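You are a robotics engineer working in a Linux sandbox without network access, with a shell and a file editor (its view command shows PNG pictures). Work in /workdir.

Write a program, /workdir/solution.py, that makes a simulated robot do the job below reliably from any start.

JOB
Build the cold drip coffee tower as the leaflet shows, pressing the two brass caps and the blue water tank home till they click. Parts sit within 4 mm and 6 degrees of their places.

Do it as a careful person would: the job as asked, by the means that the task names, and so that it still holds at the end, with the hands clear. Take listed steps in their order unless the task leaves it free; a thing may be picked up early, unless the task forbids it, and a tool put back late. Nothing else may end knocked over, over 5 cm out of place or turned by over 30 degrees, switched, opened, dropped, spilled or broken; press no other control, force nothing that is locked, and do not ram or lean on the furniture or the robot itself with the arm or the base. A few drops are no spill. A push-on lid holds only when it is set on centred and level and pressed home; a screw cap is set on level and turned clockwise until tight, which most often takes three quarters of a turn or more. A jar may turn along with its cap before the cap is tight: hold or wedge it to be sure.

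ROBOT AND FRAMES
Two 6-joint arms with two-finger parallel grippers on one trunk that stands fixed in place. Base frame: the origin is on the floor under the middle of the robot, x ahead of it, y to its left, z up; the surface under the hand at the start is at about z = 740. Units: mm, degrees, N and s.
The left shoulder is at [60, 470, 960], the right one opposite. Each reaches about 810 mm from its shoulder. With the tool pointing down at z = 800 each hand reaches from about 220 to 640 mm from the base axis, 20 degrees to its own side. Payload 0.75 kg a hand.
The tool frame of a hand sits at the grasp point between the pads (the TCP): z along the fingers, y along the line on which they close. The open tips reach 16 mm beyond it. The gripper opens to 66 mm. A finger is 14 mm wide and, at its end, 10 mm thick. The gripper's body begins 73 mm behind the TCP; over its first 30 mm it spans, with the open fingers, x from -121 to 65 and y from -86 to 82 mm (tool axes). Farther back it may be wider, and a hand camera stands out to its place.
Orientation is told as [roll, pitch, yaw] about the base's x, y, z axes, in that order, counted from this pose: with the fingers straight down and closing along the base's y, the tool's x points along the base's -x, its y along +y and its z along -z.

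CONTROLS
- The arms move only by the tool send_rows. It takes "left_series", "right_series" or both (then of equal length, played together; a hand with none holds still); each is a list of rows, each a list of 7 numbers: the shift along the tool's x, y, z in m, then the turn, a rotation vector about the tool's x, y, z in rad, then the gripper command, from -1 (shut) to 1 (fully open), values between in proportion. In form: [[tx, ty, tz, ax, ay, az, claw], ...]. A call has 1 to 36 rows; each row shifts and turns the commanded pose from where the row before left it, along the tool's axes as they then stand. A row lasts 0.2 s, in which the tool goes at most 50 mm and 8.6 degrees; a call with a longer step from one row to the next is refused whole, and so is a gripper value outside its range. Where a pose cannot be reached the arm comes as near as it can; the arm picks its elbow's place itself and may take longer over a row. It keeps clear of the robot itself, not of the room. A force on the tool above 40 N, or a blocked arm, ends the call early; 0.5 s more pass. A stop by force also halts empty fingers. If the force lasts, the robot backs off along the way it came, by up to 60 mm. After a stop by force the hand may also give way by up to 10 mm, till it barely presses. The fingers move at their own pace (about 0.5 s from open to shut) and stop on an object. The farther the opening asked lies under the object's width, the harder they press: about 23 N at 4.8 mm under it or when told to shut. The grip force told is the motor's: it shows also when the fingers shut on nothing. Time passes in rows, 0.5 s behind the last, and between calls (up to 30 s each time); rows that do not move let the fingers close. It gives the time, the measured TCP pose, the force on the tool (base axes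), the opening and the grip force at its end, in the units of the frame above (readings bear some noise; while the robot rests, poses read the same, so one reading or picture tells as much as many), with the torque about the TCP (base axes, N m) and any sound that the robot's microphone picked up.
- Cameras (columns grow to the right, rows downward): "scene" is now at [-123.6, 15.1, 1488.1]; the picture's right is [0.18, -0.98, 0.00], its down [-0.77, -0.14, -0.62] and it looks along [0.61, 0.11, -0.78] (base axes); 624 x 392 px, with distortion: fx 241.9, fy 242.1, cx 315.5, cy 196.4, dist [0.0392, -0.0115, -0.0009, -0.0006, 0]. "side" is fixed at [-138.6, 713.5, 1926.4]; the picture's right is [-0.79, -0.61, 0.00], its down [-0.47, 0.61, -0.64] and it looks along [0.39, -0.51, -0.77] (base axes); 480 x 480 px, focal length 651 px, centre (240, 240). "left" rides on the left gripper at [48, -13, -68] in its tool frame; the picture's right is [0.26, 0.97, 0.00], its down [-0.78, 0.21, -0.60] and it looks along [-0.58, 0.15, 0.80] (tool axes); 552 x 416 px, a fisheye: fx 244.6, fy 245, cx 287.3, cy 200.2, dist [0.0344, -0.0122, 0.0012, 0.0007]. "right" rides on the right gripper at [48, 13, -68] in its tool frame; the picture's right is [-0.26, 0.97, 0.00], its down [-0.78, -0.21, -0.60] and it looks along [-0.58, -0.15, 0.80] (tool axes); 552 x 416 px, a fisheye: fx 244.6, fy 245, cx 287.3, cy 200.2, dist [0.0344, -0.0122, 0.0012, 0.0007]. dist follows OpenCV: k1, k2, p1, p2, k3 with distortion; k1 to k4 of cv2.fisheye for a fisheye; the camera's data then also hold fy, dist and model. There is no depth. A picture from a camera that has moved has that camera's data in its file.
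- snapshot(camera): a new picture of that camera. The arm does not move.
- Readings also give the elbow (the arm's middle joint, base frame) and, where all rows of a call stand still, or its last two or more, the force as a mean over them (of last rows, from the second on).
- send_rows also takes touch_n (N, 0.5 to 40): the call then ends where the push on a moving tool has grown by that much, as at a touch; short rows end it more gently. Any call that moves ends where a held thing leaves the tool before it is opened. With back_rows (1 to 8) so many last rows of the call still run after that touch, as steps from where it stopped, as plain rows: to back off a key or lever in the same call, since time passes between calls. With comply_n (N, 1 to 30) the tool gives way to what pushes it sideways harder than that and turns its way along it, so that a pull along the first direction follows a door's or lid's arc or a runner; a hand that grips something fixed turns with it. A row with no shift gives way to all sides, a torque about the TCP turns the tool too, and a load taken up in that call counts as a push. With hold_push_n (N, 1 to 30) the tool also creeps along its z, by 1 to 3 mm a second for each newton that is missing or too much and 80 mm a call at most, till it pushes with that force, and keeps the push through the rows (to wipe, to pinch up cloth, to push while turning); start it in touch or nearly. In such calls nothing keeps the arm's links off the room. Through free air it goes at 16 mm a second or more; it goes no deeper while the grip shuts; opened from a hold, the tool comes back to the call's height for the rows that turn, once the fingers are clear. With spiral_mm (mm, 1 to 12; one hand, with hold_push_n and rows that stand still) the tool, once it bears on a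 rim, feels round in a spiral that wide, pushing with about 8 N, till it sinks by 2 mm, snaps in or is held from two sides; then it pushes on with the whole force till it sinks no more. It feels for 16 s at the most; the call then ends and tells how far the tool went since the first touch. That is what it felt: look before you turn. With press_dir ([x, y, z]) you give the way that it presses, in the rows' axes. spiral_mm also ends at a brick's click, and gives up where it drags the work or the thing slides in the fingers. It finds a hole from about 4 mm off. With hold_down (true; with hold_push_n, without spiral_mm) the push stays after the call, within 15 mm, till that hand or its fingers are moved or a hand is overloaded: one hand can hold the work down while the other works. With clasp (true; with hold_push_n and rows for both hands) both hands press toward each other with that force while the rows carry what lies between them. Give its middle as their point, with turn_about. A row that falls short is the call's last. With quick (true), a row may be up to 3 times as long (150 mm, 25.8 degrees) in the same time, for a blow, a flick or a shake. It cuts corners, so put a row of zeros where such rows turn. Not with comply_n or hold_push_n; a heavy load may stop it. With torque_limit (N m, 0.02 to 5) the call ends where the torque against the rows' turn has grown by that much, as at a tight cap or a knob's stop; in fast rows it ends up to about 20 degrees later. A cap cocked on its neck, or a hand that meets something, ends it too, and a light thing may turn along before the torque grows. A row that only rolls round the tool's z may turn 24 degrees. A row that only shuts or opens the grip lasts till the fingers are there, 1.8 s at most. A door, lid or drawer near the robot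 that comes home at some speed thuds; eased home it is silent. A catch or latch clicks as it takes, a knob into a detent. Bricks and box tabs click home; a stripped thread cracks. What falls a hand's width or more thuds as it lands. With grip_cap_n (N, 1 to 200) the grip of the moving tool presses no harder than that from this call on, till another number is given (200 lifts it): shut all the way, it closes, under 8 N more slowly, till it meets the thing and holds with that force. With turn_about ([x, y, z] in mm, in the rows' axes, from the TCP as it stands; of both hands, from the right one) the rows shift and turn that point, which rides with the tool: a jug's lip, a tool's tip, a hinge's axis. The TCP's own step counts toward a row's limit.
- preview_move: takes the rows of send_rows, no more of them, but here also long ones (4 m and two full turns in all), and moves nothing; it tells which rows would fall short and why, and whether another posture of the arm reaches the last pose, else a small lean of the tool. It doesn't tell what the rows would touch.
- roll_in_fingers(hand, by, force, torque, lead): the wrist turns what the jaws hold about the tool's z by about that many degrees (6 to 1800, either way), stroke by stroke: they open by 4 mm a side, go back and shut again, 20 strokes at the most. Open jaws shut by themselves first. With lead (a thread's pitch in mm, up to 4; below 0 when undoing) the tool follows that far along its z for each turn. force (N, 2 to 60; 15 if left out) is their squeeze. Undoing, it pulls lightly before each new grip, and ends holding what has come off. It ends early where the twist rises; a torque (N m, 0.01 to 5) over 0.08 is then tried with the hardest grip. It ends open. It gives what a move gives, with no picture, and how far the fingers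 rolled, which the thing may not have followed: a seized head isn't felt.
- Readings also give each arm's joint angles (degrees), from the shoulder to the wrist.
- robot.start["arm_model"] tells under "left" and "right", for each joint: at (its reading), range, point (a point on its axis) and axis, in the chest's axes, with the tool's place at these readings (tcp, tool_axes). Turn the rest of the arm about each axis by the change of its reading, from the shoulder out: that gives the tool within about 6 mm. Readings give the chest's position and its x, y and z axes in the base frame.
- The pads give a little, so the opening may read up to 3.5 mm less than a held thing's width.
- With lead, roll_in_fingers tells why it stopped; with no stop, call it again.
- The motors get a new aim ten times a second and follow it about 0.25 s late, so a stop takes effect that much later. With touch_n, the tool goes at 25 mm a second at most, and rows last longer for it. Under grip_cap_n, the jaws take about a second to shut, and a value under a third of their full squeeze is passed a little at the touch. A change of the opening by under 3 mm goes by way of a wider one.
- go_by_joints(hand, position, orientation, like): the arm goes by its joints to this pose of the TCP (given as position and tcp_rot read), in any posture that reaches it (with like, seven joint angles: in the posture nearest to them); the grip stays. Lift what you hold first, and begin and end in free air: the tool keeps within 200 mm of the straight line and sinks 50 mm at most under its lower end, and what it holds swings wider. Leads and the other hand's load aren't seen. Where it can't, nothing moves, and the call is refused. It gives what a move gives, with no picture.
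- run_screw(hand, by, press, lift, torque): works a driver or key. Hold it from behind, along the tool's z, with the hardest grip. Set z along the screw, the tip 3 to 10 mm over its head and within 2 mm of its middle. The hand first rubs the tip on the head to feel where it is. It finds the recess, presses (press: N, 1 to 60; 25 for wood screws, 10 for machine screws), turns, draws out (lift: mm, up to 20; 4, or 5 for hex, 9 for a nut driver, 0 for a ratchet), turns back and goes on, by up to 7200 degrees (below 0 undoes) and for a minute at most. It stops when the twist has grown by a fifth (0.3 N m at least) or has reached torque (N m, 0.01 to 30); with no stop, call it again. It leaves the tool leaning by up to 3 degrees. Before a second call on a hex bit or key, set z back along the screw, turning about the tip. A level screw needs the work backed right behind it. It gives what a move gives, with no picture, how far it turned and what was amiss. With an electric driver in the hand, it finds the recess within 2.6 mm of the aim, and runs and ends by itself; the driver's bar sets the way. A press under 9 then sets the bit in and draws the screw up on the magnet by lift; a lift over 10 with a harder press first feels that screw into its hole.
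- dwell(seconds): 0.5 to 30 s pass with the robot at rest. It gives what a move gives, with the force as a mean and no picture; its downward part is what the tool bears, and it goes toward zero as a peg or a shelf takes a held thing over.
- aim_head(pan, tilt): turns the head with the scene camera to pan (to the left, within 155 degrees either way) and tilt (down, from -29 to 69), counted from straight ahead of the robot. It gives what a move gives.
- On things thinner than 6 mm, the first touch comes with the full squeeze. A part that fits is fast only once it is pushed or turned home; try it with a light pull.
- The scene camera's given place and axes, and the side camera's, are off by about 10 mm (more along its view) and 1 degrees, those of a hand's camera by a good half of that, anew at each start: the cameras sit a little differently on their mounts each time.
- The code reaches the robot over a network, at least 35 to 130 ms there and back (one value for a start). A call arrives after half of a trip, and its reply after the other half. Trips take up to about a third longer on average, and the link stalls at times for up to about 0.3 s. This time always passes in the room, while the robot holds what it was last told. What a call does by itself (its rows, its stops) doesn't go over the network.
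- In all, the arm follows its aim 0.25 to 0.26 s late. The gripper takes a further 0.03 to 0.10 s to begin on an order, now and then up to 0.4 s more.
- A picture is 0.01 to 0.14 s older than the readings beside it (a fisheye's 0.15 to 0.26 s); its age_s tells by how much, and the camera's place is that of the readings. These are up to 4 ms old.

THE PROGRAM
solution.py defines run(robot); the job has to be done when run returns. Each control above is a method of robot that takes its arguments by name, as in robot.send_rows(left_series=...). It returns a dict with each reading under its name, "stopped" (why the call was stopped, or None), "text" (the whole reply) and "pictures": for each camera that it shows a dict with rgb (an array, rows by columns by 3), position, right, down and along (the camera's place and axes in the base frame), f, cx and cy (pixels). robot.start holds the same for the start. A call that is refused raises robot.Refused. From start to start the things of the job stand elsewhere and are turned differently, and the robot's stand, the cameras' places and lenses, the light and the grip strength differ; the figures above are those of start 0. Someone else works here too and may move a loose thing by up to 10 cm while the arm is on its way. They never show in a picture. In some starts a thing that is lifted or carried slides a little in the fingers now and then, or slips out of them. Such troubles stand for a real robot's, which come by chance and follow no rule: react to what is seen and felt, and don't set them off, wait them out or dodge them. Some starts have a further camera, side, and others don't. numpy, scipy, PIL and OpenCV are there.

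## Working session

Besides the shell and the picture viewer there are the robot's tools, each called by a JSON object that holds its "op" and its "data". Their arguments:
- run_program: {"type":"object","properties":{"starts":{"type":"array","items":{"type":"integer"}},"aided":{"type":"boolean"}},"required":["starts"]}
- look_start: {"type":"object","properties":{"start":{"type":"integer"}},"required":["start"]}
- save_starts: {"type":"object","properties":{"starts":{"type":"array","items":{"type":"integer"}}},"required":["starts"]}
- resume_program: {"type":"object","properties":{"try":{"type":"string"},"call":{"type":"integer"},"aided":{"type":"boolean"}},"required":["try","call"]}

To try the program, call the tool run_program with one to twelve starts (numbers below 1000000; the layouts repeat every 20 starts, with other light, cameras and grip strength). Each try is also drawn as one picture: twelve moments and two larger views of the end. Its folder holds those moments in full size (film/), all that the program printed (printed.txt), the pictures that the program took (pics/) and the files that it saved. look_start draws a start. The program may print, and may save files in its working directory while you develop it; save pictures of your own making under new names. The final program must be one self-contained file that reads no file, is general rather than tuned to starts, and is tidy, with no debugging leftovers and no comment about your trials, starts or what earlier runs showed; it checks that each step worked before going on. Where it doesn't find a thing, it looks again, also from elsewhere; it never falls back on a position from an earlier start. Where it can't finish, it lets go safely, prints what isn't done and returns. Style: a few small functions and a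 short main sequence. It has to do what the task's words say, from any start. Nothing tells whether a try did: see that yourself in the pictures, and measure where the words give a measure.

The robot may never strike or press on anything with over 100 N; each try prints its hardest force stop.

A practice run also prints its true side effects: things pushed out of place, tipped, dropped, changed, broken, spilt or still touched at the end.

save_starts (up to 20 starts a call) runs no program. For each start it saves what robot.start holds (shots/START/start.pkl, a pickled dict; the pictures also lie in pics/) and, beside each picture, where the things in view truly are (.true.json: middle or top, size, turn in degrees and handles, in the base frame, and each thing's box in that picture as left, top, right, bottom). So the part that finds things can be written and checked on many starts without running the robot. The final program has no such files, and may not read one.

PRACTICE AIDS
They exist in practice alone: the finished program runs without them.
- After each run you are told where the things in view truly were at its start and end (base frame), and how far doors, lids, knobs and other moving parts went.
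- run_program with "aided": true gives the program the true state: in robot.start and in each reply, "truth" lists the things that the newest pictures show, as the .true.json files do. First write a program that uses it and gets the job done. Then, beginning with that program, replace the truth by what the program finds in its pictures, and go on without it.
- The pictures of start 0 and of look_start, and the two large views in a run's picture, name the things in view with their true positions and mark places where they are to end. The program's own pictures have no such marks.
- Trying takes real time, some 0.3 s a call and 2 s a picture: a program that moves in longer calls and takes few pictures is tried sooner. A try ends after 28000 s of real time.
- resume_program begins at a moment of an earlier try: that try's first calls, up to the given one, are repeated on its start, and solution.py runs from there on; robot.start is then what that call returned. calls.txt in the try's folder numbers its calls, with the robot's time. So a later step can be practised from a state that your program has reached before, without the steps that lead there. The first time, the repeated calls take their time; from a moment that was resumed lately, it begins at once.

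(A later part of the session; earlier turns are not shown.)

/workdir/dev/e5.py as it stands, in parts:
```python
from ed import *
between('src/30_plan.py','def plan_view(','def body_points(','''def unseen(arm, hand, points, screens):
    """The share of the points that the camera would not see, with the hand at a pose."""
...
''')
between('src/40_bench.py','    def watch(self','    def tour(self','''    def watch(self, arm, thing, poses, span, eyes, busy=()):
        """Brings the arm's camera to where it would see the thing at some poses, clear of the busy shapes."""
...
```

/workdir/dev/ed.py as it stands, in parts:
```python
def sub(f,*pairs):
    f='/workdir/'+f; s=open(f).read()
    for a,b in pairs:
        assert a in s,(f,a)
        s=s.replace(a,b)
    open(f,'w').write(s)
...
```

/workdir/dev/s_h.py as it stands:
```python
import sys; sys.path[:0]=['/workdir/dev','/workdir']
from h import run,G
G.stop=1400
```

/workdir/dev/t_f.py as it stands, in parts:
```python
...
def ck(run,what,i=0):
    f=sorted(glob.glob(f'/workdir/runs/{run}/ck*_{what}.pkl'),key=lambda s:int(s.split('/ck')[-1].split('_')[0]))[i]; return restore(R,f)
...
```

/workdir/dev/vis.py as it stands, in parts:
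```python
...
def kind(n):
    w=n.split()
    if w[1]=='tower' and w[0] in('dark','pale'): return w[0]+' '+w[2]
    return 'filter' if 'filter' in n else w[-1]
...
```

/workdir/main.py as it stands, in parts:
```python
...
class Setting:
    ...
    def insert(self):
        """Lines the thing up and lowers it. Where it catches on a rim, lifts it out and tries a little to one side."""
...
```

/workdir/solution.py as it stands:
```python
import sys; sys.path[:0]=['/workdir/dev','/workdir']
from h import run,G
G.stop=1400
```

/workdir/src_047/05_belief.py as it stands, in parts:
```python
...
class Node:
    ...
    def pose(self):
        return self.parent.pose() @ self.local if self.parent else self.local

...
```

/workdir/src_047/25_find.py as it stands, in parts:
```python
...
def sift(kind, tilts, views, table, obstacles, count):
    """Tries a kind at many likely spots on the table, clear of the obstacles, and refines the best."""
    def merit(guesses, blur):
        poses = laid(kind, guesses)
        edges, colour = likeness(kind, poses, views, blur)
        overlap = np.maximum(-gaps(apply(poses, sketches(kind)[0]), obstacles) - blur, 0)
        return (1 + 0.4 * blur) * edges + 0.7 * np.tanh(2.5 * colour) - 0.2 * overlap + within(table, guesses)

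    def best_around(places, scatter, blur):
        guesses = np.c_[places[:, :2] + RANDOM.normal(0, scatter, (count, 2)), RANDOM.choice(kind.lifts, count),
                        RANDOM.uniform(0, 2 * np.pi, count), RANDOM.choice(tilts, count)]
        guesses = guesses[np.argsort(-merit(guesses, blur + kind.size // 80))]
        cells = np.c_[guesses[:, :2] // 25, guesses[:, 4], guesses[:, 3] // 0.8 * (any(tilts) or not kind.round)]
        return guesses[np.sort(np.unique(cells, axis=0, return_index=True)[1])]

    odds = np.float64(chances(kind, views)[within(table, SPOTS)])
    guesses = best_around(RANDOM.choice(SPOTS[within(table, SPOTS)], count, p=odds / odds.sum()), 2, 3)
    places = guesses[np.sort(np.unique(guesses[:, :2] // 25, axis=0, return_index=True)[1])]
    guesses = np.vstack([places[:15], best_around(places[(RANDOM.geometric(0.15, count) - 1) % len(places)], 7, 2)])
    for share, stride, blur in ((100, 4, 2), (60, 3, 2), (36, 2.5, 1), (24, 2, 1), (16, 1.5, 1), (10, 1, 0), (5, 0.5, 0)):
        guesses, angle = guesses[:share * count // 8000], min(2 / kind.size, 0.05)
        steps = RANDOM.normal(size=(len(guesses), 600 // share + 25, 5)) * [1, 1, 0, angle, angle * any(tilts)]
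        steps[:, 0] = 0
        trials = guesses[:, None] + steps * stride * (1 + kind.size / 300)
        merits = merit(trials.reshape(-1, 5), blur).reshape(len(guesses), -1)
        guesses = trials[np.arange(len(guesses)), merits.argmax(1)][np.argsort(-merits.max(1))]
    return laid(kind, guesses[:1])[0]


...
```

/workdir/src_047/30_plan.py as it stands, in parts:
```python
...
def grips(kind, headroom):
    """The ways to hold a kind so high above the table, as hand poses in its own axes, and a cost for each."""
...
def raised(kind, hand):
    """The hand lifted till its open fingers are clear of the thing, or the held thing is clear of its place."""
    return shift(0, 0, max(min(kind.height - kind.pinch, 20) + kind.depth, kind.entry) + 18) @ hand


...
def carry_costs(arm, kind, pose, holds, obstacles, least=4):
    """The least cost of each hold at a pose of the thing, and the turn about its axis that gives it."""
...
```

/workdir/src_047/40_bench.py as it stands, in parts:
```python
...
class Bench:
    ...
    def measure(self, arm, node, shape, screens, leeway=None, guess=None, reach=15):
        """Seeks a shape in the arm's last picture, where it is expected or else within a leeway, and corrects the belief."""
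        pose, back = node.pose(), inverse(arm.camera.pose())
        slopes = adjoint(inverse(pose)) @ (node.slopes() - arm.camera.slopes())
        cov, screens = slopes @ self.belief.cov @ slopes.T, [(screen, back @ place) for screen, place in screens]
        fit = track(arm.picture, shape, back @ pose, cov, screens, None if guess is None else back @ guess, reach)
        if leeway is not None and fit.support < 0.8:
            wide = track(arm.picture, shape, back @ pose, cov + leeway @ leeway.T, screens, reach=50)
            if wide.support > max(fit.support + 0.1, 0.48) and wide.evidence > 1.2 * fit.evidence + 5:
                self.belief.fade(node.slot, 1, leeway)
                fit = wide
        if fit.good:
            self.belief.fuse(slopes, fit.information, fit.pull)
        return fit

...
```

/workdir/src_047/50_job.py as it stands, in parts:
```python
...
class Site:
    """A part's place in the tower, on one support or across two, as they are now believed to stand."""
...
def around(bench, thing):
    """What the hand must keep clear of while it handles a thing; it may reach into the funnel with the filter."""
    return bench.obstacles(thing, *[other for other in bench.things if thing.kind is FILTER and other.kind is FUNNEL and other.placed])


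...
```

```bash
cd /workdir; cat > /tmp/e4.py <<'E'
import sys; sys.path.insert(0,'/workdir/dev')
from ed import *
sub('src/30_plan.py',("kind.depth, kind.entry) + 18)","kind.depth, kind.entry + 7) + 18)"))
sub('src/40_bench.py',
("""            if wide.support > max(fit.support + 0.1, 0.48) and wide.evidence > 1.2 * fit.evidence + 5:
""","""            glimpse = node.parent is self.base and wide.count < 130
            if wide.support > max(fit.support + 0.1, 0.48) and wide.evidence > 1.2 * fit.evidence + 5 and not glimpse:
"""))
E
python3 /tmp/e4.py; python3 build.py; cat build.py; python3 -m pyflakes main.py 2>&1 | head; awk 'length>140' main.py | wc -l; cp main.py solution.py
```

```text
import glob
open('/workdir/main.py','w').write('\n\n'.join(open(f).read() for f in sorted(glob.glob('/workdir/src/*.py'))))
python3.13: No module named pyflakes
5
```

{"op": "run_program", "data": {"starts": [361,362,363,368,371,373,376,379,380,384,389,395]}}

```text
start 361: the program ran to its end; ended at 1123 s after 654 calls; force stops 0; side effects: none; picture: runs/048_start361/film.png
truly, at the start (base frame, mm): coffee tower base middle [369.0, 48.0, 759.0], turned -89.0 degrees; dark tower post middle [684.0, 284.0, 811.0], turned -115.0 degrees; pale tower post middle [635.0, 179.0, 802.0], turned -115.0 degrees; dark tower post middle [660.0, 232.0, 811.0], turned -115.0 degrees; pale tower post middle [611.0, 127.0, 802.0], turned -115.0 degrees; dark tower shelf middle [472.0, -329.0, 758.0], turned -85.0 degrees; pale tower shelf middle [561.0, -321.0, 758.0], turned -85.0 degrees; small glass beaker middle [395.0, -154.0, 775.0], turned -90.0 degrees; amber coffee funnel middle [586.0, 22.0, 770.0], turned 172.0 degrees; steel filter disc middle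 [379.0, 245.0, 754.0], turned -4.0 degrees; white drip dish middle [314.0, -152.0, 748.0], turned -92.0 degrees; brass drip nozzle middle [502.0, -97.0, 757.0], turned 140.0 degrees; wooden tank lid middle [482.0, 254.0, 753.0], turned 80.0 degrees; brass post cap middle [530.0, 79.0, 750.0], turned 172.0 degrees; brass post cap middle [493.0, -153.0, 750.0], turned 77.0 degrees; blue water tank middle [287.0, -288.0, 776.0], turned -41.0 degrees
truly, at the end (base frame, mm): coffee tower base middle [369.0, 48.0, 759.0], turned -89.0 degrees; dark tower post middle [368.0, 120.0, 819.0], turned 179.0 degrees; pale tower post middle [368.0, 120.0, 911.0], turned -109.0 degrees; dark tower post middle [370.0, -24.0, 819.0], turned -151.0 degrees; pale tower post middle [370.0, -24.0, 911.0], turned -150.0 degrees; dark tower shelf middle [369.0, 48.0, 856.0], turned -89.0 degrees; pale tower shelf middle [369.0, 49.0, 945.0], turned -89.0 degrees; small glass beaker middle [369.0, 49.0, 795.0], turned -76.0 degrees; amber coffee funnel middle [368.0, 47.0, 873.0], turned 144.0 degrees; steel filter disc middle [369.0, 48.0, 880.0], turned -17.0 degrees; white drip dish middle [367.0, 48.0, 904.0], turned -98.0 degrees; brass drip nozzle middle [370.0, 49.0, 948.0], turned -175.0 degrees; wooden tank lid middle [369.0, 49.0, 1033.0], turned 54.0 degrees; brass post cap middle [368.0, 120.0, 960.0], turned 175.0 degrees; brass post cap middle [370.0, -24.0, 960.0], turned 105.0 degrees; blue water tank middle [370.0, 49.0, 991.0], turned -120.0 degrees
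beaker: it is not where it was

start 362: the program ran to its end; ended at 1228 s after 724 calls; force stops 0; side effects: none; picture: runs/048_start362/film.png
truly, at the start (base frame, mm): coffee tower base middle [536.0, -26.0, 759.0], turned 87.0 degrees; dark tower post middle [664.0, 318.0, 811.0], turned -90.0 degrees; pale tower post middle [663.0, 202.0, 802.0], turned -90.0 degrees; dark tower post middle [663.0, 260.0, 811.0], turned -90.0 degrees; pale tower post middle [662.0, 144.0, 802.0], turned -90.0 degrees; dark tower shelf middle [480.0, -346.0, 758.0], turned -87.0 degrees; pale tower shelf middle [570.0, -341.0, 758.0], turned -87.0 degrees; small glass beaker middle [429.0, 243.0, 775.0], turned -88.0 degrees; amber coffee funnel middle [509.0, 401.0, 770.0], turned 64.0 degrees; steel filter disc middle [413.0, 78.0, 754.0], turned 26.0 degrees; white drip dish middle [407.0, -49.0, 748.0], turned -135.0 degrees; brass drip nozzle middle [304.0, -147.0, 757.0], turned -41.0 degrees; wooden tank lid middle [325.0, 264.0, 753.0], turned -134.0 degrees; brass post cap middle [421.0, -189.0, 750.0], turned -24.0 degrees; brass post cap middle [325.0, -378.0, 750.0], turned 104.0 degrees; blue water tank middle [287.0, -66.0, 776.0], turned -26.0 degrees
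truly, at the end (base frame, mm): coffee tower base middle [536.0, -26.0, 759.0], turned 87.0 degrees; dark tower post middle [540.0, 45.0, 819.0], turned -113.0 degrees; pale tower post middle [540.0, 45.0, 911.0], turned -100.0 degrees; dark tower post middle [532.0, -98.0, 819.0], turned -74.0 degrees; pale tower post middle [532.0, -98.0, 911.0], turned -74.0 degrees; dark tower shelf middle [537.0, -26.0, 856.0], turned 87.0 degrees; pale tower shelf middle [536.0, -26.0, 945.0], turned 87.0 degrees; small glass beaker middle [535.0, -26.0, 795.0], turned 5.0 degrees; amber coffee funnel middle [537.0, -25.0, 873.0], turned 119.0 degrees; steel filter disc middle [538.0, -25.0, 880.0], turned 9.0 degrees; white drip dish middle [537.0, -26.0, 904.0], turned 179.0 degrees; brass drip nozzle middle [535.0, -27.0, 948.0], turned -130.0 degrees; wooden tank lid middle [536.0, -27.0, 1033.0], turned -36.0 degrees; brass post cap middle [540.0, 45.0, 960.0], turned -119.0 degrees; brass post cap middle [532.0, -98.0, 960.0], turned -13.0 degrees; blue water tank middle [535.0, -27.0, 991.0], turned -145.0 degrees
beaker: it is not where it was

start 363: the program ran to its end; ended at 1004 s after 602 calls; force stops 0; side effects: none; picture: runs/048_start363/film.png
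truly, at the start (base frame, mm): coffee tower base middle [431.0, -85.0, 759.0], turned 108.0 degrees; dark tower post middle [579.0, 371.0, 811.0], turned -119.0 degrees; pale tower post middle [523.0, 269.0, 802.0], turned -119.0 degrees; dark tower post middle [551.0, 320.0, 811.0], turned -119.0 degrees; pale tower post middle [496.0, 218.0, 802.0], turned -119.0 degrees; dark tower shelf middle [469.0, -317.0, 758.0], turned -96.0 degrees; pale tower shelf middle [558.0, -326.0, 758.0], turned -96.0 degrees; small glass beaker middle [482.0, 103.0, 775.0], turned 5.0 degrees; amber coffee funnel middle [340.0, 415.0, 770.0], turned -98.0 degrees; steel filter disc middle [312.0, 279.0, 754.0], turned -18.0 degrees; white drip dish middle [386.0, 276.0, 748.0], turned 95.0 degrees; brass drip nozzle middle [291.0, 4.0, 757.0], turned 1.0 degrees; wooden tank lid middle [333.0, 170.0, 753.0], turned 106.0 degrees; brass post cap middle [588.0, -44.0, 750.0], turned 158.0 degrees; brass post cap middle [595.0, -92.0, 750.0], turned 96.0 degrees; blue water tank middle [365.0, -487.0, 776.0], turned -175.0 degrees
truly, at the end (base frame, mm): coffee tower base middle [431.0, -85.0, 759.0], turned 108.0 degrees; dark tower post middle [453.0, -154.0, 819.0], turned -86.0 degrees; pale tower post middle [454.0, -153.0, 911.0], turned -62.0 degrees; dark tower post middle [409.0, -17.0, 819.0], turned -101.0 degrees; pale tower post middle [409.0, -17.0, 911.0], turned -140.0 degrees; dark tower shelf middle [431.0, -85.0, 856.0], turned -72.0 degrees; pale tower shelf middle [432.0, -85.0, 945.0], turned -72.0 degrees; small glass beaker middle [430.0, -86.0, 795.0], turned -37.0 degrees; amber coffee funnel middle [431.0, -86.0, 873.0], turned -43.0 degrees;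 steel filter disc middle [430.0, -87.0, 880.0], turned 59.0 degrees; white drip dish middle [431.0, -87.0, 904.0], turned 168.0 degrees; brass drip nozzle middle [433.0, -85.0, 948.0], turned -7.0 degrees; wooden tank lid middle [434.0, -85.0, 1033.0], turned 87.0 degrees; brass post cap middle [409.0, -17.0, 960.0], turned 129.0 degrees; brass post cap middle [454.0, -153.0, 960.0], turned 72.0 degrees; blue water tank middle [433.0, -85.0, 991.0], turned -114.0 degrees

start 368: the program ran to its end; ended at 977 s after 569 calls; force stops 0; side effects: none; picture: runs/048_start368/film.png
truly, at the start (base frame, mm): coffee tower base middle [420.0, -103.0, 759.0], turned 82.0 degrees; dark tower post middle [616.0, 314.0, 811.0], turned -74.0 degrees; pale tower post middle [648.0, 202.0, 802.0], turned -74.0 degrees; dark tower post middle [632.0, 258.0, 811.0], turned -74.0 degrees; pale tower post middle [663.0, 146.0, 802.0], turned -74.0 degrees; dark tower shelf middle [485.0, -367.0, 758.0], turned -96.0 degrees; pale tower shelf middle [575.0, -376.0, 758.0], turned -96.0 degrees; small glass beaker middle [365.0, 147.0, 775.0], turned 152.0 degrees; amber coffee funnel middle [397.0, 331.0, 770.0], turned 145.0 degrees; steel filter disc middle [377.0, 55.0, 754.0], turned 123.0 degrees; white drip dish middle [465.0, 206.0, 748.0], turned -13.0 degrees; brass drip nozzle middle [309.0, -119.0, 757.0], turned 59.0 degrees; wooden tank lid middle [561.0, 46.0, 753.0], turned 178.0 degrees; brass post cap middle [341.0, -488.0, 750.0], turned -37.0 degrees; brass post cap middle [564.0, -28.0, 750.0], turned 150.0 degrees; blue water tank middle [291.0, -296.0, 776.0], turned -40.0 degrees
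truly, at the end (base frame, mm): coffee tower base middle [420.0, -103.0, 759.0], turned 82.0 degrees; dark tower post middle [410.0, -175.0, 819.0], turned -49.0 degrees; pale tower post middle [410.0, -175.0, 911.0], turned -49.0 degrees; dark tower post middle [431.0, -32.0, 819.0], turned -97.0 degrees; pale tower post middle [431.0, -32.0, 911.0], turned -110.0 degrees; dark tower shelf middle [421.0, -103.0, 856.0], turned -98.0 degrees; pale tower shelf middle [420.0, -104.0, 945.0], turned -99.0 degrees; small glass beaker middle [421.0, -103.0, 795.0], turned 73.0 degrees; amber coffee funnel middle [422.0, -103.0, 873.0], turned 1.0 degrees; steel filter disc middle [422.0, -104.0, 880.0], turned 160.0 degrees; white drip dish middle [422.0, -104.0, 904.0], turned -138.0 degrees; brass drip nozzle middle [420.0, -104.0, 948.0], turned -48.0 degrees; wooden tank lid middle [421.0, -103.0, 1033.0], turned -161.0 degrees; brass post cap middle [410.0, -175.0, 960.0], turned 8.0 degrees; brass post cap middle [431.0, -32.0, 960.0], turned 104.0 degrees; blue water tank middle [420.0, -104.0, 991.0], turned -31.0 degrees

start 371: the program ran to its end; ended at 1106 s after 663 calls; force stops 0; side effects: none; picture: runs/048_start371/film.png
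truly, at the start (base frame, mm): coffee tower base middle [431.0, -59.0, 759.0], turned 176.0 degrees; dark tower post middle [666.0, 286.0, 811.0], turned -106.0 degrees; pale tower post middle [634.0, 174.0, 802.0], turned -106.0 degrees; dark tower post middle [650.0, 230.0, 811.0], turned -106.0 degrees; pale tower post middle [618.0, 119.0, 802.0], turned -106.0 degrees; dark tower shelf middle [538.0, -414.0, 758.0], turned -90.0 degrees; pale tower shelf middle [628.0, -415.0, 758.0], turned -90.0 degrees; small glass beaker middle [618.0, -138.0, 775.0], turned 136.0 degrees; amber coffee funnel middle [392.0, 388.0, 770.0], turned 90.0 degrees; steel filter disc middle [483.0, 352.0, 754.0], turned 35.0 degrees; white drip dish middle [592.0, -13.0, 748.0], turned -21.0 degrees; brass drip nozzle middle [450.0, -249.0, 757.0], turned -76.0 degrees; wooden tank lid middle [470.0, 184.0, 753.0], turned 73.0 degrees; brass post cap middle [402.0, -183.0, 750.0], turned 104.0 degrees; brass post cap middle [451.0, -169.0, 750.0], turned -67.0 degrees; blue water tank middle [628.0, -228.0, 776.0], turned -101.0 degrees
truly, at the end (base frame, mm): coffee tower base middle [431.0, -59.0, 759.0], turned 176.0 degrees; dark tower post middle [503.0, -64.0, 819.0], turned -110.0 degrees; pale tower post middle [503.0, -64.0, 911.0], turned -112.0 degrees; dark tower post middle [359.0, -54.0, 819.0], turned -103.0 degrees; pale tower post middle [359.0, -54.0, 911.0], turned 118.0 degrees; dark tower shelf middle [432.0, -59.0, 856.0], turned 176.0 degrees; pale tower shelf middle [431.0, -59.0, 945.0], turned 176.0 degrees; small glass beaker middle [432.0, -58.0, 795.0], turned -159.0 degrees; amber coffee funnel middle [433.0, -59.0, 873.0], turned 137.0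 degrees; steel filter disc middle [432.0, -59.0, 880.0], turned 63.0 degrees; white drip dish middle [432.0, -60.0, 904.0], turned -27.0 degrees; brass drip nozzle middle [431.0, -59.0, 948.0], turned -57.0 degrees; wooden tank lid middle [430.0, -59.0, 1033.0], turned 144.0 degrees; brass post cap middle [359.0, -54.0, 960.0], turned 148.0 degrees; brass post cap middle [503.0, -64.0, 960.0], turned -63.0 degrees; blue water tank middle [431.0, -59.0, 991.0], turned -78.0 degrees

start 373: the program ran to its end; ended at 1023 s after 589 calls; force stops 0; side effects: none; picture: runs/048_start373/film.png
truly, at the start (base frame, mm): coffee tower base middle [426.0, -82.0, 759.0], turned -10.0 degrees; dark tower post middle [557.0, 268.0, 811.0], turned -98.0 degrees; pale tower post middle [542.0, 153.0, 802.0], turned -98.0 degrees; dark tower post middle [549.0, 211.0, 811.0], turned -98.0 degrees; pale tower post middle [534.0, 96.0, 802.0], turned -98.0 degrees; dark tower shelf middle [504.0, -398.0, 758.0], turned -97.0 degrees; pale tower shelf middle [593.0, -409.0, 758.0], turned -97.0 degrees; small glass beaker middle [374.0, 60.0, 775.0], turned -136.0 degrees; amber coffee funnel middle [444.0, 178.0, 770.0], turned -9.0 degrees; steel filter disc middle [431.0, 284.0, 754.0], turned -17.0 degrees; white drip dish middle [662.0, 179.0, 748.0], turned 12.0 degrees; brass drip nozzle middle [464.0, -249.0, 757.0], turned 175.0 degrees; wooden tank lid middle [604.0, 380.0, 753.0], turned -121.0 degrees; brass post cap middle [342.0, -194.0, 750.0], turned 31.0 degrees; brass post cap middle [421.0, -186.0, 750.0], turned 63.0 degrees; blue water tank middle [297.0, -445.0, 776.0], turned 16.0 degrees
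truly, at the end (base frame, mm): coffee tower base middle [426.0, -82.0, 759.0], turned -10.0 degrees; dark tower post middle [497.0, -94.0, 819.0], turned -36.0 degrees; pale tower post middle [356.0, -69.0, 911.0], turned -113.0 degrees; dark tower post middle [356.0, -69.0, 819.0], turned -100.0 degrees; pale tower post middle [497.0, -94.0, 911.0], turned -172.0 degrees; dark tower shelf middle [427.0, -82.0, 856.0], turned 170.0 degrees; pale tower shelf middle [427.0, -82.0, 945.0], turned 170.0 degrees; small glass beaker middle [426.0, -80.0, 795.0], turned -148.0 degrees; amber coffee funnel middle [427.0, -83.0, 873.0], turned -97.0 degrees; steel filter disc middle [428.0, -84.0, 880.0], turned -133.0 degrees; white drip dish middle [428.0, -83.0, 904.0], turned -15.0 degrees; brass drip nozzle middle [427.0, -81.0, 948.0], turned 150.0 degrees; wooden tank lid middle [427.0, -83.0, 1033.0], turned -97.0 degrees; brass post cap middle [497.0, -94.0, 960.0], turned 59.0 degrees; brass post cap middle [356.0, -69.0, 960.0], turned -136.0 degrees; blue water tank middle [427.0, -81.0, 991.0], turned -8.0 degrees
tank: it is not where it was

start 376: the program ran to its end; ended at 964 s after 566 calls; force stops 0; side effects: none; picture: runs/048_start376/film.png
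truly, at the start (base frame, mm): coffee tower base middle [366.0, -6.0, 759.0], turned 106.0 degrees; dark tower post middle [556.0, 327.0, 811.0], turned -90.0 degrees; pale tower post middle [556.0, 211.0, 802.0], turned -90.0 degrees; dark tower post middle [556.0, 269.0, 811.0], turned -90.0 degrees; pale tower post middle [556.0, 153.0, 802.0], turned -90.0 degrees; dark tower shelf middle [493.0, -334.0, 758.0], turned -69.0 degrees; pale tower shelf middle [578.0, -303.0, 758.0], turned -69.0 degrees; small glass beaker middle [401.0, 187.0, 775.0], turned 157.0 degrees; amber coffee funnel middle [512.0, -13.0, 770.0], turned -66.0 degrees; steel filter disc middle [679.0, 181.0, 754.0], turned 96.0 degrees; white drip dish middle [600.0, 53.0, 748.0], turned -3.0 degrees; brass drip nozzle middle [366.0, -208.0, 757.0], turned -122.0 degrees; wooden tank lid middle [440.0, 303.0, 753.0], turned -55.0 degrees; brass post cap middle [459.0, -204.0, 750.0], turned -75.0 degrees; brass post cap middle [586.0, -79.0, 750.0], turned 131.0 degrees; blue water tank middle [290.0, -383.0, 776.0], turned -142.0 degrees
truly, at the end (base frame, mm): coffee tower base middle [366.0, -6.0, 759.0], turned 106.0 degrees; dark tower post middle [386.0, -75.0, 819.0], turned -108.0 degrees; pale tower post middle [386.0, -75.0, 911.0], turned -102.0 degrees; dark tower post middle [346.0, 64.0, 819.0], turned -98.0 degrees; pale tower post middle [345.0, 64.0, 911.0], turned -118.0 degrees; dark tower shelf middle [366.0, -6.0, 856.0], turned -74.0 degrees; pale tower shelf middle [366.0, -6.0, 945.0], turned -73.0 degrees; small glass beaker middle [365.0, -6.0, 795.0], turned 136.0 degrees; amber coffee funnel middle [366.0, -7.0, 873.0], turned -56.0 degrees; steel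 filter disc middle [365.0, -7.0, 880.0], turned 81.0 degrees; white drip dish middle [365.0, -7.0, 904.0], turned -35.0 degrees; brass drip nozzle middle [367.0, -5.0, 948.0], turned -109.0 degrees; wooden tank lid middle [368.0, -6.0, 1033.0], turned -128.0 degrees; brass post cap middle [386.0, -75.0, 960.0], turned -56.0 degrees; brass post cap middle [345.0, 64.0, 960.0], turned 166.0 degrees; blue water tank middle [367.0, -5.0, 991.0], turned 165.0 degrees

start 379: the program ran to its end; ended at 1171 s after 665 calls; force stops 0; side effects: none; picture: runs/048_start379/film.png
truly, at the start (base frame, mm): coffee tower base middle [444.0, -105.0, 759.0], turned -89.0 degrees; dark tower post middle [540.0, 239.0, 811.0], turned -88.0 degrees; pale tower post middle [543.0, 123.0, 802.0], turned -88.0 degrees; dark tower post middle [541.0, 181.0, 811.0], turned -88.0 degrees; pale tower post middle [545.0, 65.0, 802.0], turned -88.0 degrees; dark tower shelf middle [476.0, -368.0, 758.0], turned -90.0 degrees; pale tower shelf middle [566.0, -368.0, 758.0], turned -90.0 degrees; small glass beaker middle [321.0, 34.0, 775.0], turned -157.0 degrees; amber coffee funnel middle [637.0, 6.0, 770.0], turned 56.0 degrees; steel filter disc middle [589.0, 343.0, 754.0], turned -9.0 degrees; white drip dish middle [449.0, 73.0, 748.0], turned 130.0 degrees; brass drip nozzle middle [297.0, -491.0, 757.0], turned -175.0 degrees; wooden tank lid middle [666.0, 135.0, 753.0], turned 42.0 degrees; brass post cap middle [542.0, -145.0, 750.0], turned 39.0 degrees; brass post cap middle [583.0, -190.0, 750.0], turned 106.0 degrees; blue water tank middle [314.0, -129.0, 776.0], turned -63.0 degrees
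truly, at the end (base frame, mm): coffee tower base middle [444.0, -105.0, 759.0], turned -89.0 degrees; dark tower post middle [442.0, -33.0, 819.0], turned -117.0 degrees; pale tower post middle [442.0, -33.0, 911.0], turned -104.0 degrees; dark tower post middle [446.0, -177.0, 819.0], turned -85.0 degrees; pale tower post middle [446.0, -177.0, 911.0], turned -4.0 degrees; dark tower shelf middle [445.0, -105.0, 856.0], turned -89.0 degrees; pale tower shelf middle [444.0, -105.0, 945.0], turned -88.0 degrees; small glass beaker middle [444.0, -104.0, 795.0], turned -178.0 degrees; amber coffee funnel middle [446.0, -106.0, 873.0], turned 1.0 degrees; steel filter disc middle [445.0, -107.0, 880.0], turned -77.0 degrees; white drip dish middle [447.0, -106.0, 904.0], turned 91.0 degrees; brass drip nozzle middle [445.0, -104.0, 948.0], turned 146.0 degrees; wooden tank lid middle [445.0, -103.0, 1033.0], turned 41.0 degrees; brass post cap middle [442.0, -33.0, 960.0], turned -38.0 degrees; brass post cap middle [446.0, -177.0, 960.0], turned 117.0 degrees; blue water tank middle [445.0, -104.0, 991.0], turned -81.0 degrees
nozzle: it is not where it was

start 380: the program ran to its end; ended at 1235 s after 635 calls; force stops 0; side effects: none; picture: runs/048_start380/film.png
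truly, at the start (base frame, mm): coffee tower base middle [426.0, -60.0, 759.0], turned -90.0 degrees; dark tower post middle [630.0, 231.0, 811.0], turned -80.0 degrees; pale tower post middle [650.0, 117.0, 802.0], turned -80.0 degrees; dark tower post middle [640.0, 174.0, 811.0], turned -80.0 degrees; pale tower post middle [660.0, 60.0, 802.0], turned -80.0 degrees; dark tower shelf middle [504.0, -349.0, 758.0], turned -90.0 degrees; pale tower shelf middle [594.0, -349.0, 758.0], turned -90.0 degrees; small glass beaker middle [313.0, -185.0, 775.0], turned 157.0 degrees; amber coffee funnel middle [355.0, 420.0, 770.0], turned -51.0 degrees; steel filter disc middle [348.0, 276.0, 754.0], turned -102.0 degrees; white drip dish middle [535.0, 8.0, 748.0], turned 24.0 degrees; brass drip nozzle middle [358.0, -313.0, 753.0], turned 148.0 degrees; wooden tank lid middle [553.0, 127.0, 753.0], turned -175.0 degrees; brass post cap middle [310.0, -64.0, 750.0], turned -24.0 degrees; brass post cap middle [596.0, -111.0, 750.0], turned 174.0 degrees; blue water tank middle [272.0, -365.0, 768.0], turned -112.0 degrees
truly, at the end (base frame, mm): coffee tower base middle [426.0, -60.0, 759.0], turned -90.0 degrees; dark tower post middle [426.0, -132.0, 819.0], turned -128.0 degrees; pale tower post middle [426.0, -132.0, 911.0], turned -112.0 degrees; dark tower post middle [426.0, 12.0, 819.0], turned -92.0 degrees; pale tower post middle [426.0, 12.0, 911.0], turned -162.0 degrees; dark tower shelf middle [426.0, -60.0, 856.0], turned -90.0 degrees; pale tower shelf middle [426.0, -60.0, 945.0], turned -90.0 degrees; small glass beaker middle [426.0, -59.0, 795.0], turned 151.0 degrees; amber coffee funnel middle [426.0, -60.0, 873.0], turned 173.0 degrees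; steel filter disc middle [427.0, -59.0, 880.0], turned 150.0 degrees; white drip dish middle [426.0, -61.0, 904.0], turned 56.0 degrees; brass drip nozzle middle [426.0, -60.0, 948.0], turned 76.0 degrees; wooden tank lid middle [427.0, -60.0, 1033.0], turned 123.0 degrees; brass post cap middle [426.0, -132.0, 960.0], turned -113.0 degrees; brass post cap middle [426.0, 12.0, 960.0], turned 176.0 degrees; blue water tank middle [426.0, -60.0, 991.0], turned 177.0 degrees
beaker: it is not where it was
dark shelf: stopped in row 11 (right hand): the held thing left the tool; the commanded pose is now the measured one

start 384: the program ran to its end; ended at 1278 s after 708 calls; force stops 0; side effects: none; picture: runs/048_start384/film.png
truly, at the start (base frame, mm): coffee tower base middle [452.0, -145.0, 759.0], turned -23.0 degrees; dark tower post middle [622.0, 316.0, 811.0], turned -92.0 degrees; pale tower post middle [619.0, 200.0, 802.0], turned -92.0 degrees; dark tower post middle [621.0, 258.0, 811.0], turned -92.0 degrees; pale tower post middle [617.0, 142.0, 802.0], turned -92.0 degrees; dark tower shelf middle [498.0, -365.0, 758.0], turned -97.0 degrees; pale tower shelf middle [588.0, -376.0, 758.0], turned -97.0 degrees; small glass beaker middle [355.0, 316.0, 775.0], turned -78.0 degrees; amber coffee funnel middle [440.0, 261.0, 770.0], turned -170.0 degrees; steel filter disc middle [483.0, 65.0, 754.0], turned 10.0 degrees; white drip dish middle [634.0, -44.0, 748.0], turned 25.0 degrees; brass drip nozzle middle [305.0, -307.0, 757.0], turned -115.0 degrees; wooden tank lid middle [421.0, 159.0, 753.0], turned -180.0 degrees; brass post cap middle [307.0, -373.0, 750.0], turned 45.0 degrees; brass post cap middle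 [333.0, -13.0, 750.0], turned -130.0 degrees; blue water tank middle [284.0, -468.0, 768.0], turned 107.0 degrees
truly, at the end (base frame, mm): coffee tower base middle [452.0, -145.0, 759.0], turned -23.0 degrees; dark tower post middle [386.0, -117.0, 819.0], turned -114.0 degrees; pale tower post middle [386.0, -117.0, 911.0], turned -115.0 degrees; dark tower post middle [518.0, -173.0, 819.0], turned -117.0 degrees; pale tower post middle [519.0, -173.0, 911.0], turned -139.0 degrees; dark tower shelf middle [453.0, -144.0, 856.0], turned 157.0 degrees; pale tower shelf middle [452.0, -145.0, 945.0], turned 157.0 degrees; small glass beaker middle [453.0, -146.0, 795.0], turned 157.0 degrees; amber coffee funnel middle [452.0, -145.0, 873.0], turned 51.0 degrees; steel filter disc middle [452.0, -144.0, 880.0], turned -4.0 degrees; white drip dish middle [452.0, -144.0, 904.0], turned 61.0 degrees; brass drip nozzle middle [452.0, -145.0, 948.0], turned -119.0 degrees; wooden tank lid middle [421.0, 159.0, 753.0], turned -180.0 degrees; brass post cap middle [519.0, -173.0, 960.0], turned 125.0 degrees; brass post cap middle [386.0, -117.0, 960.0], turned -139.0 degrees; blue water tank middle [283.0, -462.0, 768.0], turned 99.0 degrees
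tank: the hand fell short
tank: the hand fell short
tank: the hand fell short
Not done: tank, lid (the tank could not be brought to its place).

start 389: the program ran to its end; ended at 1064 s after 606 calls; force stops 0; side effects: none; picture: runs/048_start389/film.png
truly, at the start (base frame, mm): coffee tower base middle [473.0, -77.0, 759.0], turned -179.0 degrees; dark tower post middle [384.0, 205.0, 811.0], turned -89.0 degrees; pale tower post middle [387.0, 89.0, 802.0], turned -89.0 degrees; dark tower post middle [386.0, 147.0, 811.0], turned -89.0 degrees; pale tower post middle [389.0, 31.0, 802.0], turned -89.0 degrees; dark tower shelf middle [457.0, -479.0, 758.0], turned -97.0 degrees; pale tower shelf middle [546.0, -490.0, 758.0], turned -97.0 degrees; small glass beaker middle [283.0, 196.0, 775.0], turned 116.0 degrees; amber coffee funnel middle [306.0, 54.0, 770.0], turned -128.0 degrees; steel filter disc middle [436.0, 328.0, 754.0], turned -37.0 degrees; white drip dish middle [616.0, 188.0, 748.0], turned -97.0 degrees; brass drip nozzle middle [533.0, -222.0, 757.0], turned 171.0 degrees; wooden tank lid middle [264.0, -69.0, 753.0], turned 73.0 degrees; brass post cap middle [295.0, -181.0, 750.0], turned 147.0 degrees; brass post cap middle [402.0, -335.0, 750.0], turned 92.0 degrees; blue water tank middle [428.0, -264.0, 776.0], turned -16.0 degrees
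truly, at the end (base frame, mm): coffee tower base middle [473.0, -77.0, 759.0], turned -179.0 degrees; dark tower post middle [546.0, -76.0, 819.0], turned -2.0 degrees; pale tower post middle [401.0, -78.0, 911.0], turned -113.0 degrees; dark tower post middle [401.0, -78.0, 819.0], turned -88.0 degrees; pale tower post middle [546.0, -76.0, 911.0], turned -76.0 degrees; dark tower shelf middle [473.0, -77.0, 856.0], turned -179.0 degrees; pale tower shelf middle [473.0, -77.0, 945.0], turned -179.0 degrees; small glass beaker middle [473.0, -77.0, 795.0], turned 147.0 degrees; amber coffee funnel middle [473.0, -76.0, 873.0], turned -131.0 degrees; steel filter disc middle [472.0, -75.0, 880.0], turned -119.0 degrees; white drip dish middle [474.0, -77.0, 904.0], turned -140.0 degrees; brass drip nozzle middle [474.0, -76.0, 948.0], turned 76.0 degrees; wooden tank lid middle [475.0, -77.0, 1033.0], turned 18.0 degrees; brass post cap middle [401.0, -78.0, 960.0], turned 130.0 degrees; brass post cap middle [546.0, -76.0, 960.0], turned 21.0 degrees; blue water tank middle [474.0, -76.0, 991.0], turned -6.0 degrees
filter: the hand has no room there

start 395: the program ran to its end; ended at 1084 s after 628 calls; force stops 0; side effects: none; picture: runs/048_start395/film.png
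truly, at the start (base frame, mm): coffee tower base middle [476.0, -115.0, 759.0], turned -89.0 degrees; dark tower post middle [509.0, 332.0, 811.0], turned -73.0 degrees; pale tower post middle [542.0, 221.0, 802.0], turned -73.0 degrees; dark tower post middle [525.0, 277.0, 811.0], turned -73.0 degrees; pale tower post middle [558.0, 166.0, 802.0], turned -73.0 degrees; dark tower shelf middle [489.0, -374.0, 758.0], turned -91.0 degrees; pale tower shelf middle [579.0, -376.0, 758.0], turned -91.0 degrees; small glass beaker middle [357.0, 126.0, 775.0], turned 83.0 degrees; amber coffee funnel middle [544.0, 40.0, 770.0], turned 17.0 degrees; steel filter disc middle [398.0, 41.0, 754.0], turned -168.0 degrees; white drip dish middle [695.0, 205.0, 748.0], turned -155.0 degrees; brass drip nozzle middle [336.0, -147.0, 757.0], turned 15.0 degrees; wooden tank lid middle [454.0, 424.0, 753.0], turned 78.0 degrees; brass post cap middle [340.0, -207.0, 750.0], turned 48.0 degrees; brass post cap middle [289.0, -361.0, 750.0], turned -148.0 degrees; blue water tank middle [395.0, -476.0, 776.0], turned -13.0 degrees
truly, at the end (base frame, mm): coffee tower base middle [476.0, -115.0, 759.0], turned -89.0 degrees; dark tower post middle [475.0, -43.0, 819.0], turned -91.0 degrees; pale tower post middle [475.0, -43.0, 911.0], turned -66.0 degrees; dark tower post middle [477.0, -187.0, 819.0], turned -103.0 degrees; pale tower post middle [478.0, -186.0, 911.0], turned -121.0 degrees; dark tower shelf middle [477.0, -115.0, 856.0], turned -89.0 degrees; pale tower shelf middle [476.0, -115.0, 945.0], turned -89.0 degrees; small glass beaker middle [477.0, -115.0, 795.0], turned 63.0 degrees; amber coffee funnel middle [478.0, -116.0, 873.0], turned 32.0 degrees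; steel filter disc middle [478.0, -116.0, 880.0], turned -147.0 degrees; white drip dish middle [478.0, -116.0, 904.0], turned -157.0 degrees; brass drip nozzle middle [476.0, -115.0, 948.0], turned 3.0 degrees; wooden tank lid middle [476.0, -115.0, 1033.0], turned 168.0 degrees; brass post cap middle [475.0, -43.0, 960.0], turned 12.0 degrees; brass post cap middle [478.0, -186.0, 960.0], turned -132.0 degrees; blue water tank middle [476.0, -115.0, 991.0], turned 19.0 degrees
```

```bash
cd /workdir; cp main.py good_048.py; cp -r src src_048; cp dev/s_h.py solution.py; tail -130 runs/048_start384/calls.txt | awk '{printf "%s:%s:%s ", $1,$2,substr($4,1,4)}'; grep -h -B3 -A3 "out of reach" runs/0[34]*/detail.txt | grep "TEXT" | cut -c1-250 | tail -12
```

```text
579:994.7:send 580:994.7:snap 581:994.9:snap 582:996.8:send 583:997.5:send 584:999.1:send 585:999.8:send 586:999.9:snap 587:1000.1:snap 588:1001.9:send 589:1001.9:snap 590:1003.2:send 591:1003.3:snap 592:1004.1:send 593:1005.1:send 594:1007.0:send 595:1007.1:snap 596:1007.2:snap 597:1013.3:send 598:1019.2:send 599:1020.0:go_b 600:1021.9:send 601:1021.9:snap 602:1024.0:send 603:1024.0:snap 604:1025.6:send 605:1027.5:send 606:1027.6:snap 607:1033.2:send 608:1034.0:go_b 609:1035.9:send 610:1041.7:send 611:1041.8:snap 612:1042.0:snap 613:1043.8:send 614:1044.6:send 615:1046.6:send 616:1047.3:send 617:1048.9:send 618:1049.6:send 619:1049.7:snap 620:1050.0:snap 621:1052.0:send 622:1052.1:snap 623:1053.2:send 624:1053.3:snap 625:1054.2:send 626:1055.2:send 627:1057.4:send 628:1057.4:snap 629:1057.6:snap 630:1063.4:send 631:1071.4:send 632:1072.2:send 633:1072.2:snap 634:1074.7:send 635:1074.8:snap 636:1082.0:send 637:1089.8:send 638:1092.3:send 639:1092.4:snap 640:1101.0:send 641:1103.3:send 642:1110.7:send 643:1110.7:snap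 644:1113.3:send 645:1113.3:snap 646:1120.5:send 647:1128.4:send 648:1130.3:send 649:1130.4:snap 650:1138.9:send 651:1141.1:send 652:1148.4:send 653:1148.5:snap 654:1151.0:send 655:1151.1:snap 656:1158.3:send 657:1166.2:send 658:1168.7:send 659:1168.8:snap 660:1177.3:send 661:1179.5:send 662:1184.0:send 663:1184.8:go_b 664:1186.7:send 665:1186.8:snap 666:1188.8:send 667:1189.0:snap 668:1191.2:send 669:1192.0:go_b 670:1192.8:send 671:1195.1:send 672:1203.3:send 673:1207.1:send 674:1207.1:snap 675:1209.7:send 676:1209.7:snap 677:1217.0:send 678:1224.8:send 679:1227.4:send 680:1227.4:snap 681:1236.0:send 682:1238.6:send 683:1243.0:send 684:1243.8:go_b 685:1245.7:send 686:1245.8:snap 687:1248.5:send 688:1248.5:snap 689:1251.0:send 690:1252.8:send 691:1252.8:snap 692:1255.0:send 693:1255.0:snap 694:1257.5:send 695:1258.2:go_b 696:1259.0:send 697:1261.6:send 698:1262.9:send 699:1263.7:go_b 700:1265.7:send 701:1265.7:snap 702:1267.8:send 703:1267.9:snap 704:1270.2:send 705:1271.0:go_b 706:1271.7:send 707:1274.3:send 708:1278.4:send * c440 TEXT left hand out of reach, approached as far as the arm can: row 1 (row 1: joint 2 at its end (1 is at the shoulder); short by 10.0 mm and 0.0 degrees)
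* c756 TEXT right hand out of reach, approached as far as the arm can: row 2 (row 2: the arm would meet the robot's body; short by 15.0 mm and 0.0 degrees)
* c759 TEXT right hand out of reach, approached as far as the arm can: row 3 (row 3: the arm would meet the robot's body; short by 3.0 mm and 0.0 degrees)
* c570 TEXT right hand out of reach, approached as far as the arm can: row 8 (row 8: the arm would meet the robot's body; short by 4.0 mm and 0.0 degrees)
```

View /workdir/runs/048_start384/film.png

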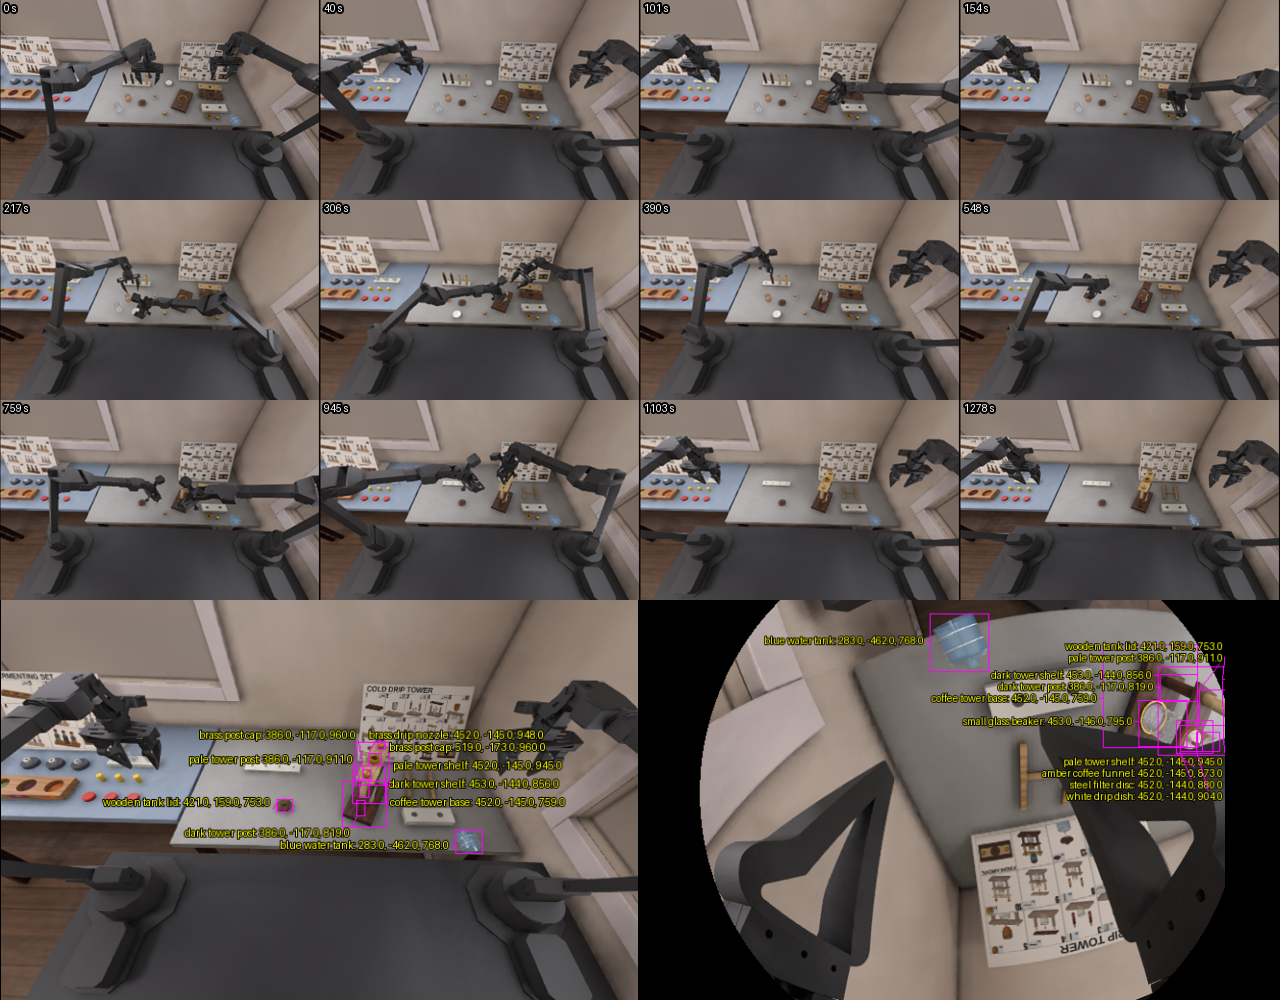

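```bash
cd /workdir/dev; export OPENBLAS_NUM_THREADS=1; cat t_f.py | head -20; grep -h "take tank" ../runs/04[0267]*/detail.txt | grep -v "lean [0-9] " | cut -c1-150; cat > t_tk.py <<'E'
from t_f import *
b,_=ck('047_start344','tank',0); t=[t for t in b.things if t.kind is TANK][0]; print(t.pose()[:3,3],t.pose()[:3,2]); arm=b.arms[1]
for tilt in(70,180):
  for pinch in(50,35):
    K=replace(TANK,tilt=tilt,pinch=pinch); holds,costs=grips(K,29); c,sp=carry_costs(arm,K,t.pose(),holds,around(b,t))
    T=np.arange(-tilt,tilt+1,3); print(tilt,pinch,[(int(a),round(x,1)) for a,x in zip(T,c) if np.isfinite(x)])
K=replace(TANK,tilt=120); holds,costs=grips(K,29); c,sp=carry_costs(arm,K,Site(b,*STEPS[13]).pose(),holds,around(b,t)); print([(int(a),round(x,1)) for a,x in zip(np.arange(-120,121,3),c) if np.isfinite(x)])
E
python3 t_tk.py | sed 's/np.float64//g'
```

```text
import h,pickle,glob
from h import *
class R: start={}
def ck(run,what,i=0):
    f=sorted(glob.glob(f'/workdir/runs/{run}/ck*_{what}.pkl'),key=lambda s:int(s.split('/ck')[-1].split('_')[0]))[i]; return restore(R,f)
if __name__=='__main__':
    b,_=ck('028_start248','cap',1); L=pickle.load(open('/workdir/runs/028_start248/log.pkl','rb')); arm=b.arms[1]
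    for i in (185,187,188,189,190,191):
        q=L[i]['q']; _,el,wr,tool=arm.frames(q); P=apply(el,FOREARM_SKIN)
        cap=[t for t in b.things if t.kind is CAP and t.placed][0]; c=apply(inverse(el),apply(cap.pose(),[0,0,20])); c2=apply(inverse(tool),apply(cap.pose(),[0,0,20]))
        print(i,q/DEG,gaps(np.float32(P[None]),b.obstacles()),'cap top in forearm',c,'in tool',c2, gaps(np.float32(apply(tool,hand_points(44))[None]),[o for o in b.obstacles() if o[1][2,3]>800]))
c408 take tank right cost 1.2 RELAY at [351.5 -369.7 745.7] lean 38 hand tilt 10/29
c538 take tank right cost 21.7 at [314.3 -375.5 768.3] lean 90 hand tilt 28/70
c564 take tank right cost 19.9 at [316.3 -459.1 769.5] lean 89 hand tilt 21/70
c573 take tank right cost 24.4 at [316.1 -458.5 770.4] lean 90 hand tilt 28/70
c671 take tank right cost 10.3 at [299.9 -337. 771.] lean 88 hand tilt 20/70
c518 take tank right cost 10.5 at [299.9 -335.7 771.8] lean 88 hand tilt 20/70
c535 take tank right cost 21.7 at [313.6 -375.9 769.9] lean 91 hand tilt 28/70
c676 take tank right cost 25.9 at [313.6 -460.6 768.3] lean 89 hand tilt 27/70
c487 take tank right cost 12.6 at [299.6 -336.6 773.8] lean 92 hand tilt 24/70
c425 take tank right cost 1.1 RELAY at [348.4 -368.3 746.1] lean 40 hand tilt 8/32
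c585 take tank right cost 14.5 at [311.8 -376.2 769.5] lean 89 hand tilt 21/70
c585 take tank right cost 25.0 at [314.6 -460.4 768.5] lean 89 hand tilt 28/70
c552 take tank right cost 13.4 at [299.8 -337.9 774.3] lean 94 hand tilt 26/70
c455 take tank right cost 1.2 RELAY at [350.3 -366.7 747.2] lean 40 hand tilt 8/32
[ 314.6 -460.4  768.5] [-1.  -0.3  0. ]
70 50 [(-70, (19.7))]
70 35 [(-70, (10.5)), (-67, (13.6)), (-64, (20.0))]
180 50 [(-132, (8.0)), (-129, (4.6)), (-126, (1.3)), (-123, (0.0)), (-120, (0.0)), (-117, (0.0)), (-114, (0.0)), (-111, (0.0)), (-108, (0.0)), (-105, (0.0)), (-102, (0.0)), (-99, (0.1)), (-96, (0.3)), (-93, (0.5)), (-90, (0.7)), (-87, (1.3)), (-84, (2.3)), (-81, (4.3)), (-78, (7.2)), (-75, (10.3)), (-72, (14.2)), (-69, (20.7)), (90, (16.8)), (93, (15.0)), (96, (8.2)), (99, (5.4)), (102, (4.6)), (105, (4.7)), (108, (4.8)), (111, (5.1)), (114, (5.4)), (117, (5.6)), (120, (5.9)), (123, (6.2)), (126, (6.4)), (129, (6.7)), (132, (6.9)), (135, (7.0)), (138, (7.9)), (141, (10.2))]
180 35 [(-135, (3.1)), (-132, (2.3)), (-129, (0.3)), (-126, (0.0)), (-123, (0.0)), (-120, (0.0)), (-117, (0.0)), (-114, (0.0)), (-111, (0.0)), (-108, (0.0)), (-105, (0.0)), (-102, (0.0)), (-99, (0.0)), (-96, (0.1)), (-93, (0.2)), (-90, (0.4)), (-87, (0.8)), (-84, (1.5)), (-81, (2.7)), (-78, (4.5)), (-75, (7.5)), (-72, (9.2)), (-69, (11.4)), (-66, (14.8)), (-63, (21.2)), (87, (15.5)), (90, (7.1)), (93, (4.9)), (96, (4.5)), (99, (4.5)), (102, (4.6)), (105, (4.8)), (108, (5.0)), (111, (5.3)), (114, (5.5)), (117, (5.8)), (120, (6.1)), (123, (6.4)), (126, (6.6)), (129, (6.8)), (132, (7.0)), (135, (7.3)), (138, (8.0)), (141, (10.3))]
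[(-117, (6.3)), (-114, (4.8)), (-111, (3.9)), (-108, (3.2)), (-105, (2.6)), (-102, (2.3)), (-99, (2.1)), (-96, (1.9)), (-93, (1.7)), (-90, (1.6)), (-87, (1.4)), (-84, (1.2)), (-81, (1.1)), (-78, (0.9)), (-75, (0.8)), (-72, (0.8)), (-69, (0.8)), (-66, (0.7)), (-63, (0.7)), (-60, (0.7)), (-57, (0.6)), (-54, (0.6)), (-51, (0.6)), (-48, (0.6)), (-45, (0.5)), (-42, (0.5)), (-39, (0.5)), (-36, (0.5)), (-33, (0.5)), (-30, (0.5)), (-27, (0.5)), (-24, (0.5)), (-21, (0.5)), (-18, (0.5)), (-15, (0.5)), (-12, (0.6)), (-9, (0.6)), (-6, (0.7)), (-3, (0.9)), (0, (0.9)), (3, (0.3)), (6, (0.0)), (9, (0.0)), (12, (0.0)), (15, (0.0)), (18, (0.0)), (21, (0.0)), (24, (0.0)), (27, (0.0)), (30, (0.0)), (33, (0.0)), (36, (0.0)), (39, (0.0)), (42, (0.0)), (45, (0.0)), (48, (0.2)), (51, (0.6)), (54, (0.8)), (57, (0.8)), (60, (0.9)), (63, (1.0)), (66, (1.0)), (69, (1.1)), (72, (1.3)), (75, (1.4)), (78, (1.4)), (81, (1.5)), (84, (1.8)), (87, (2.0)), (90, (2.3)), (93, (2.5)), (96, (2.8)), (99, (3.1)), (102, (3.3)), (105, (3.5)), (108, (4.0)), (111, (4.6)), (114, (5.4)), (117, (6.5)), (120, (7.9))]
```

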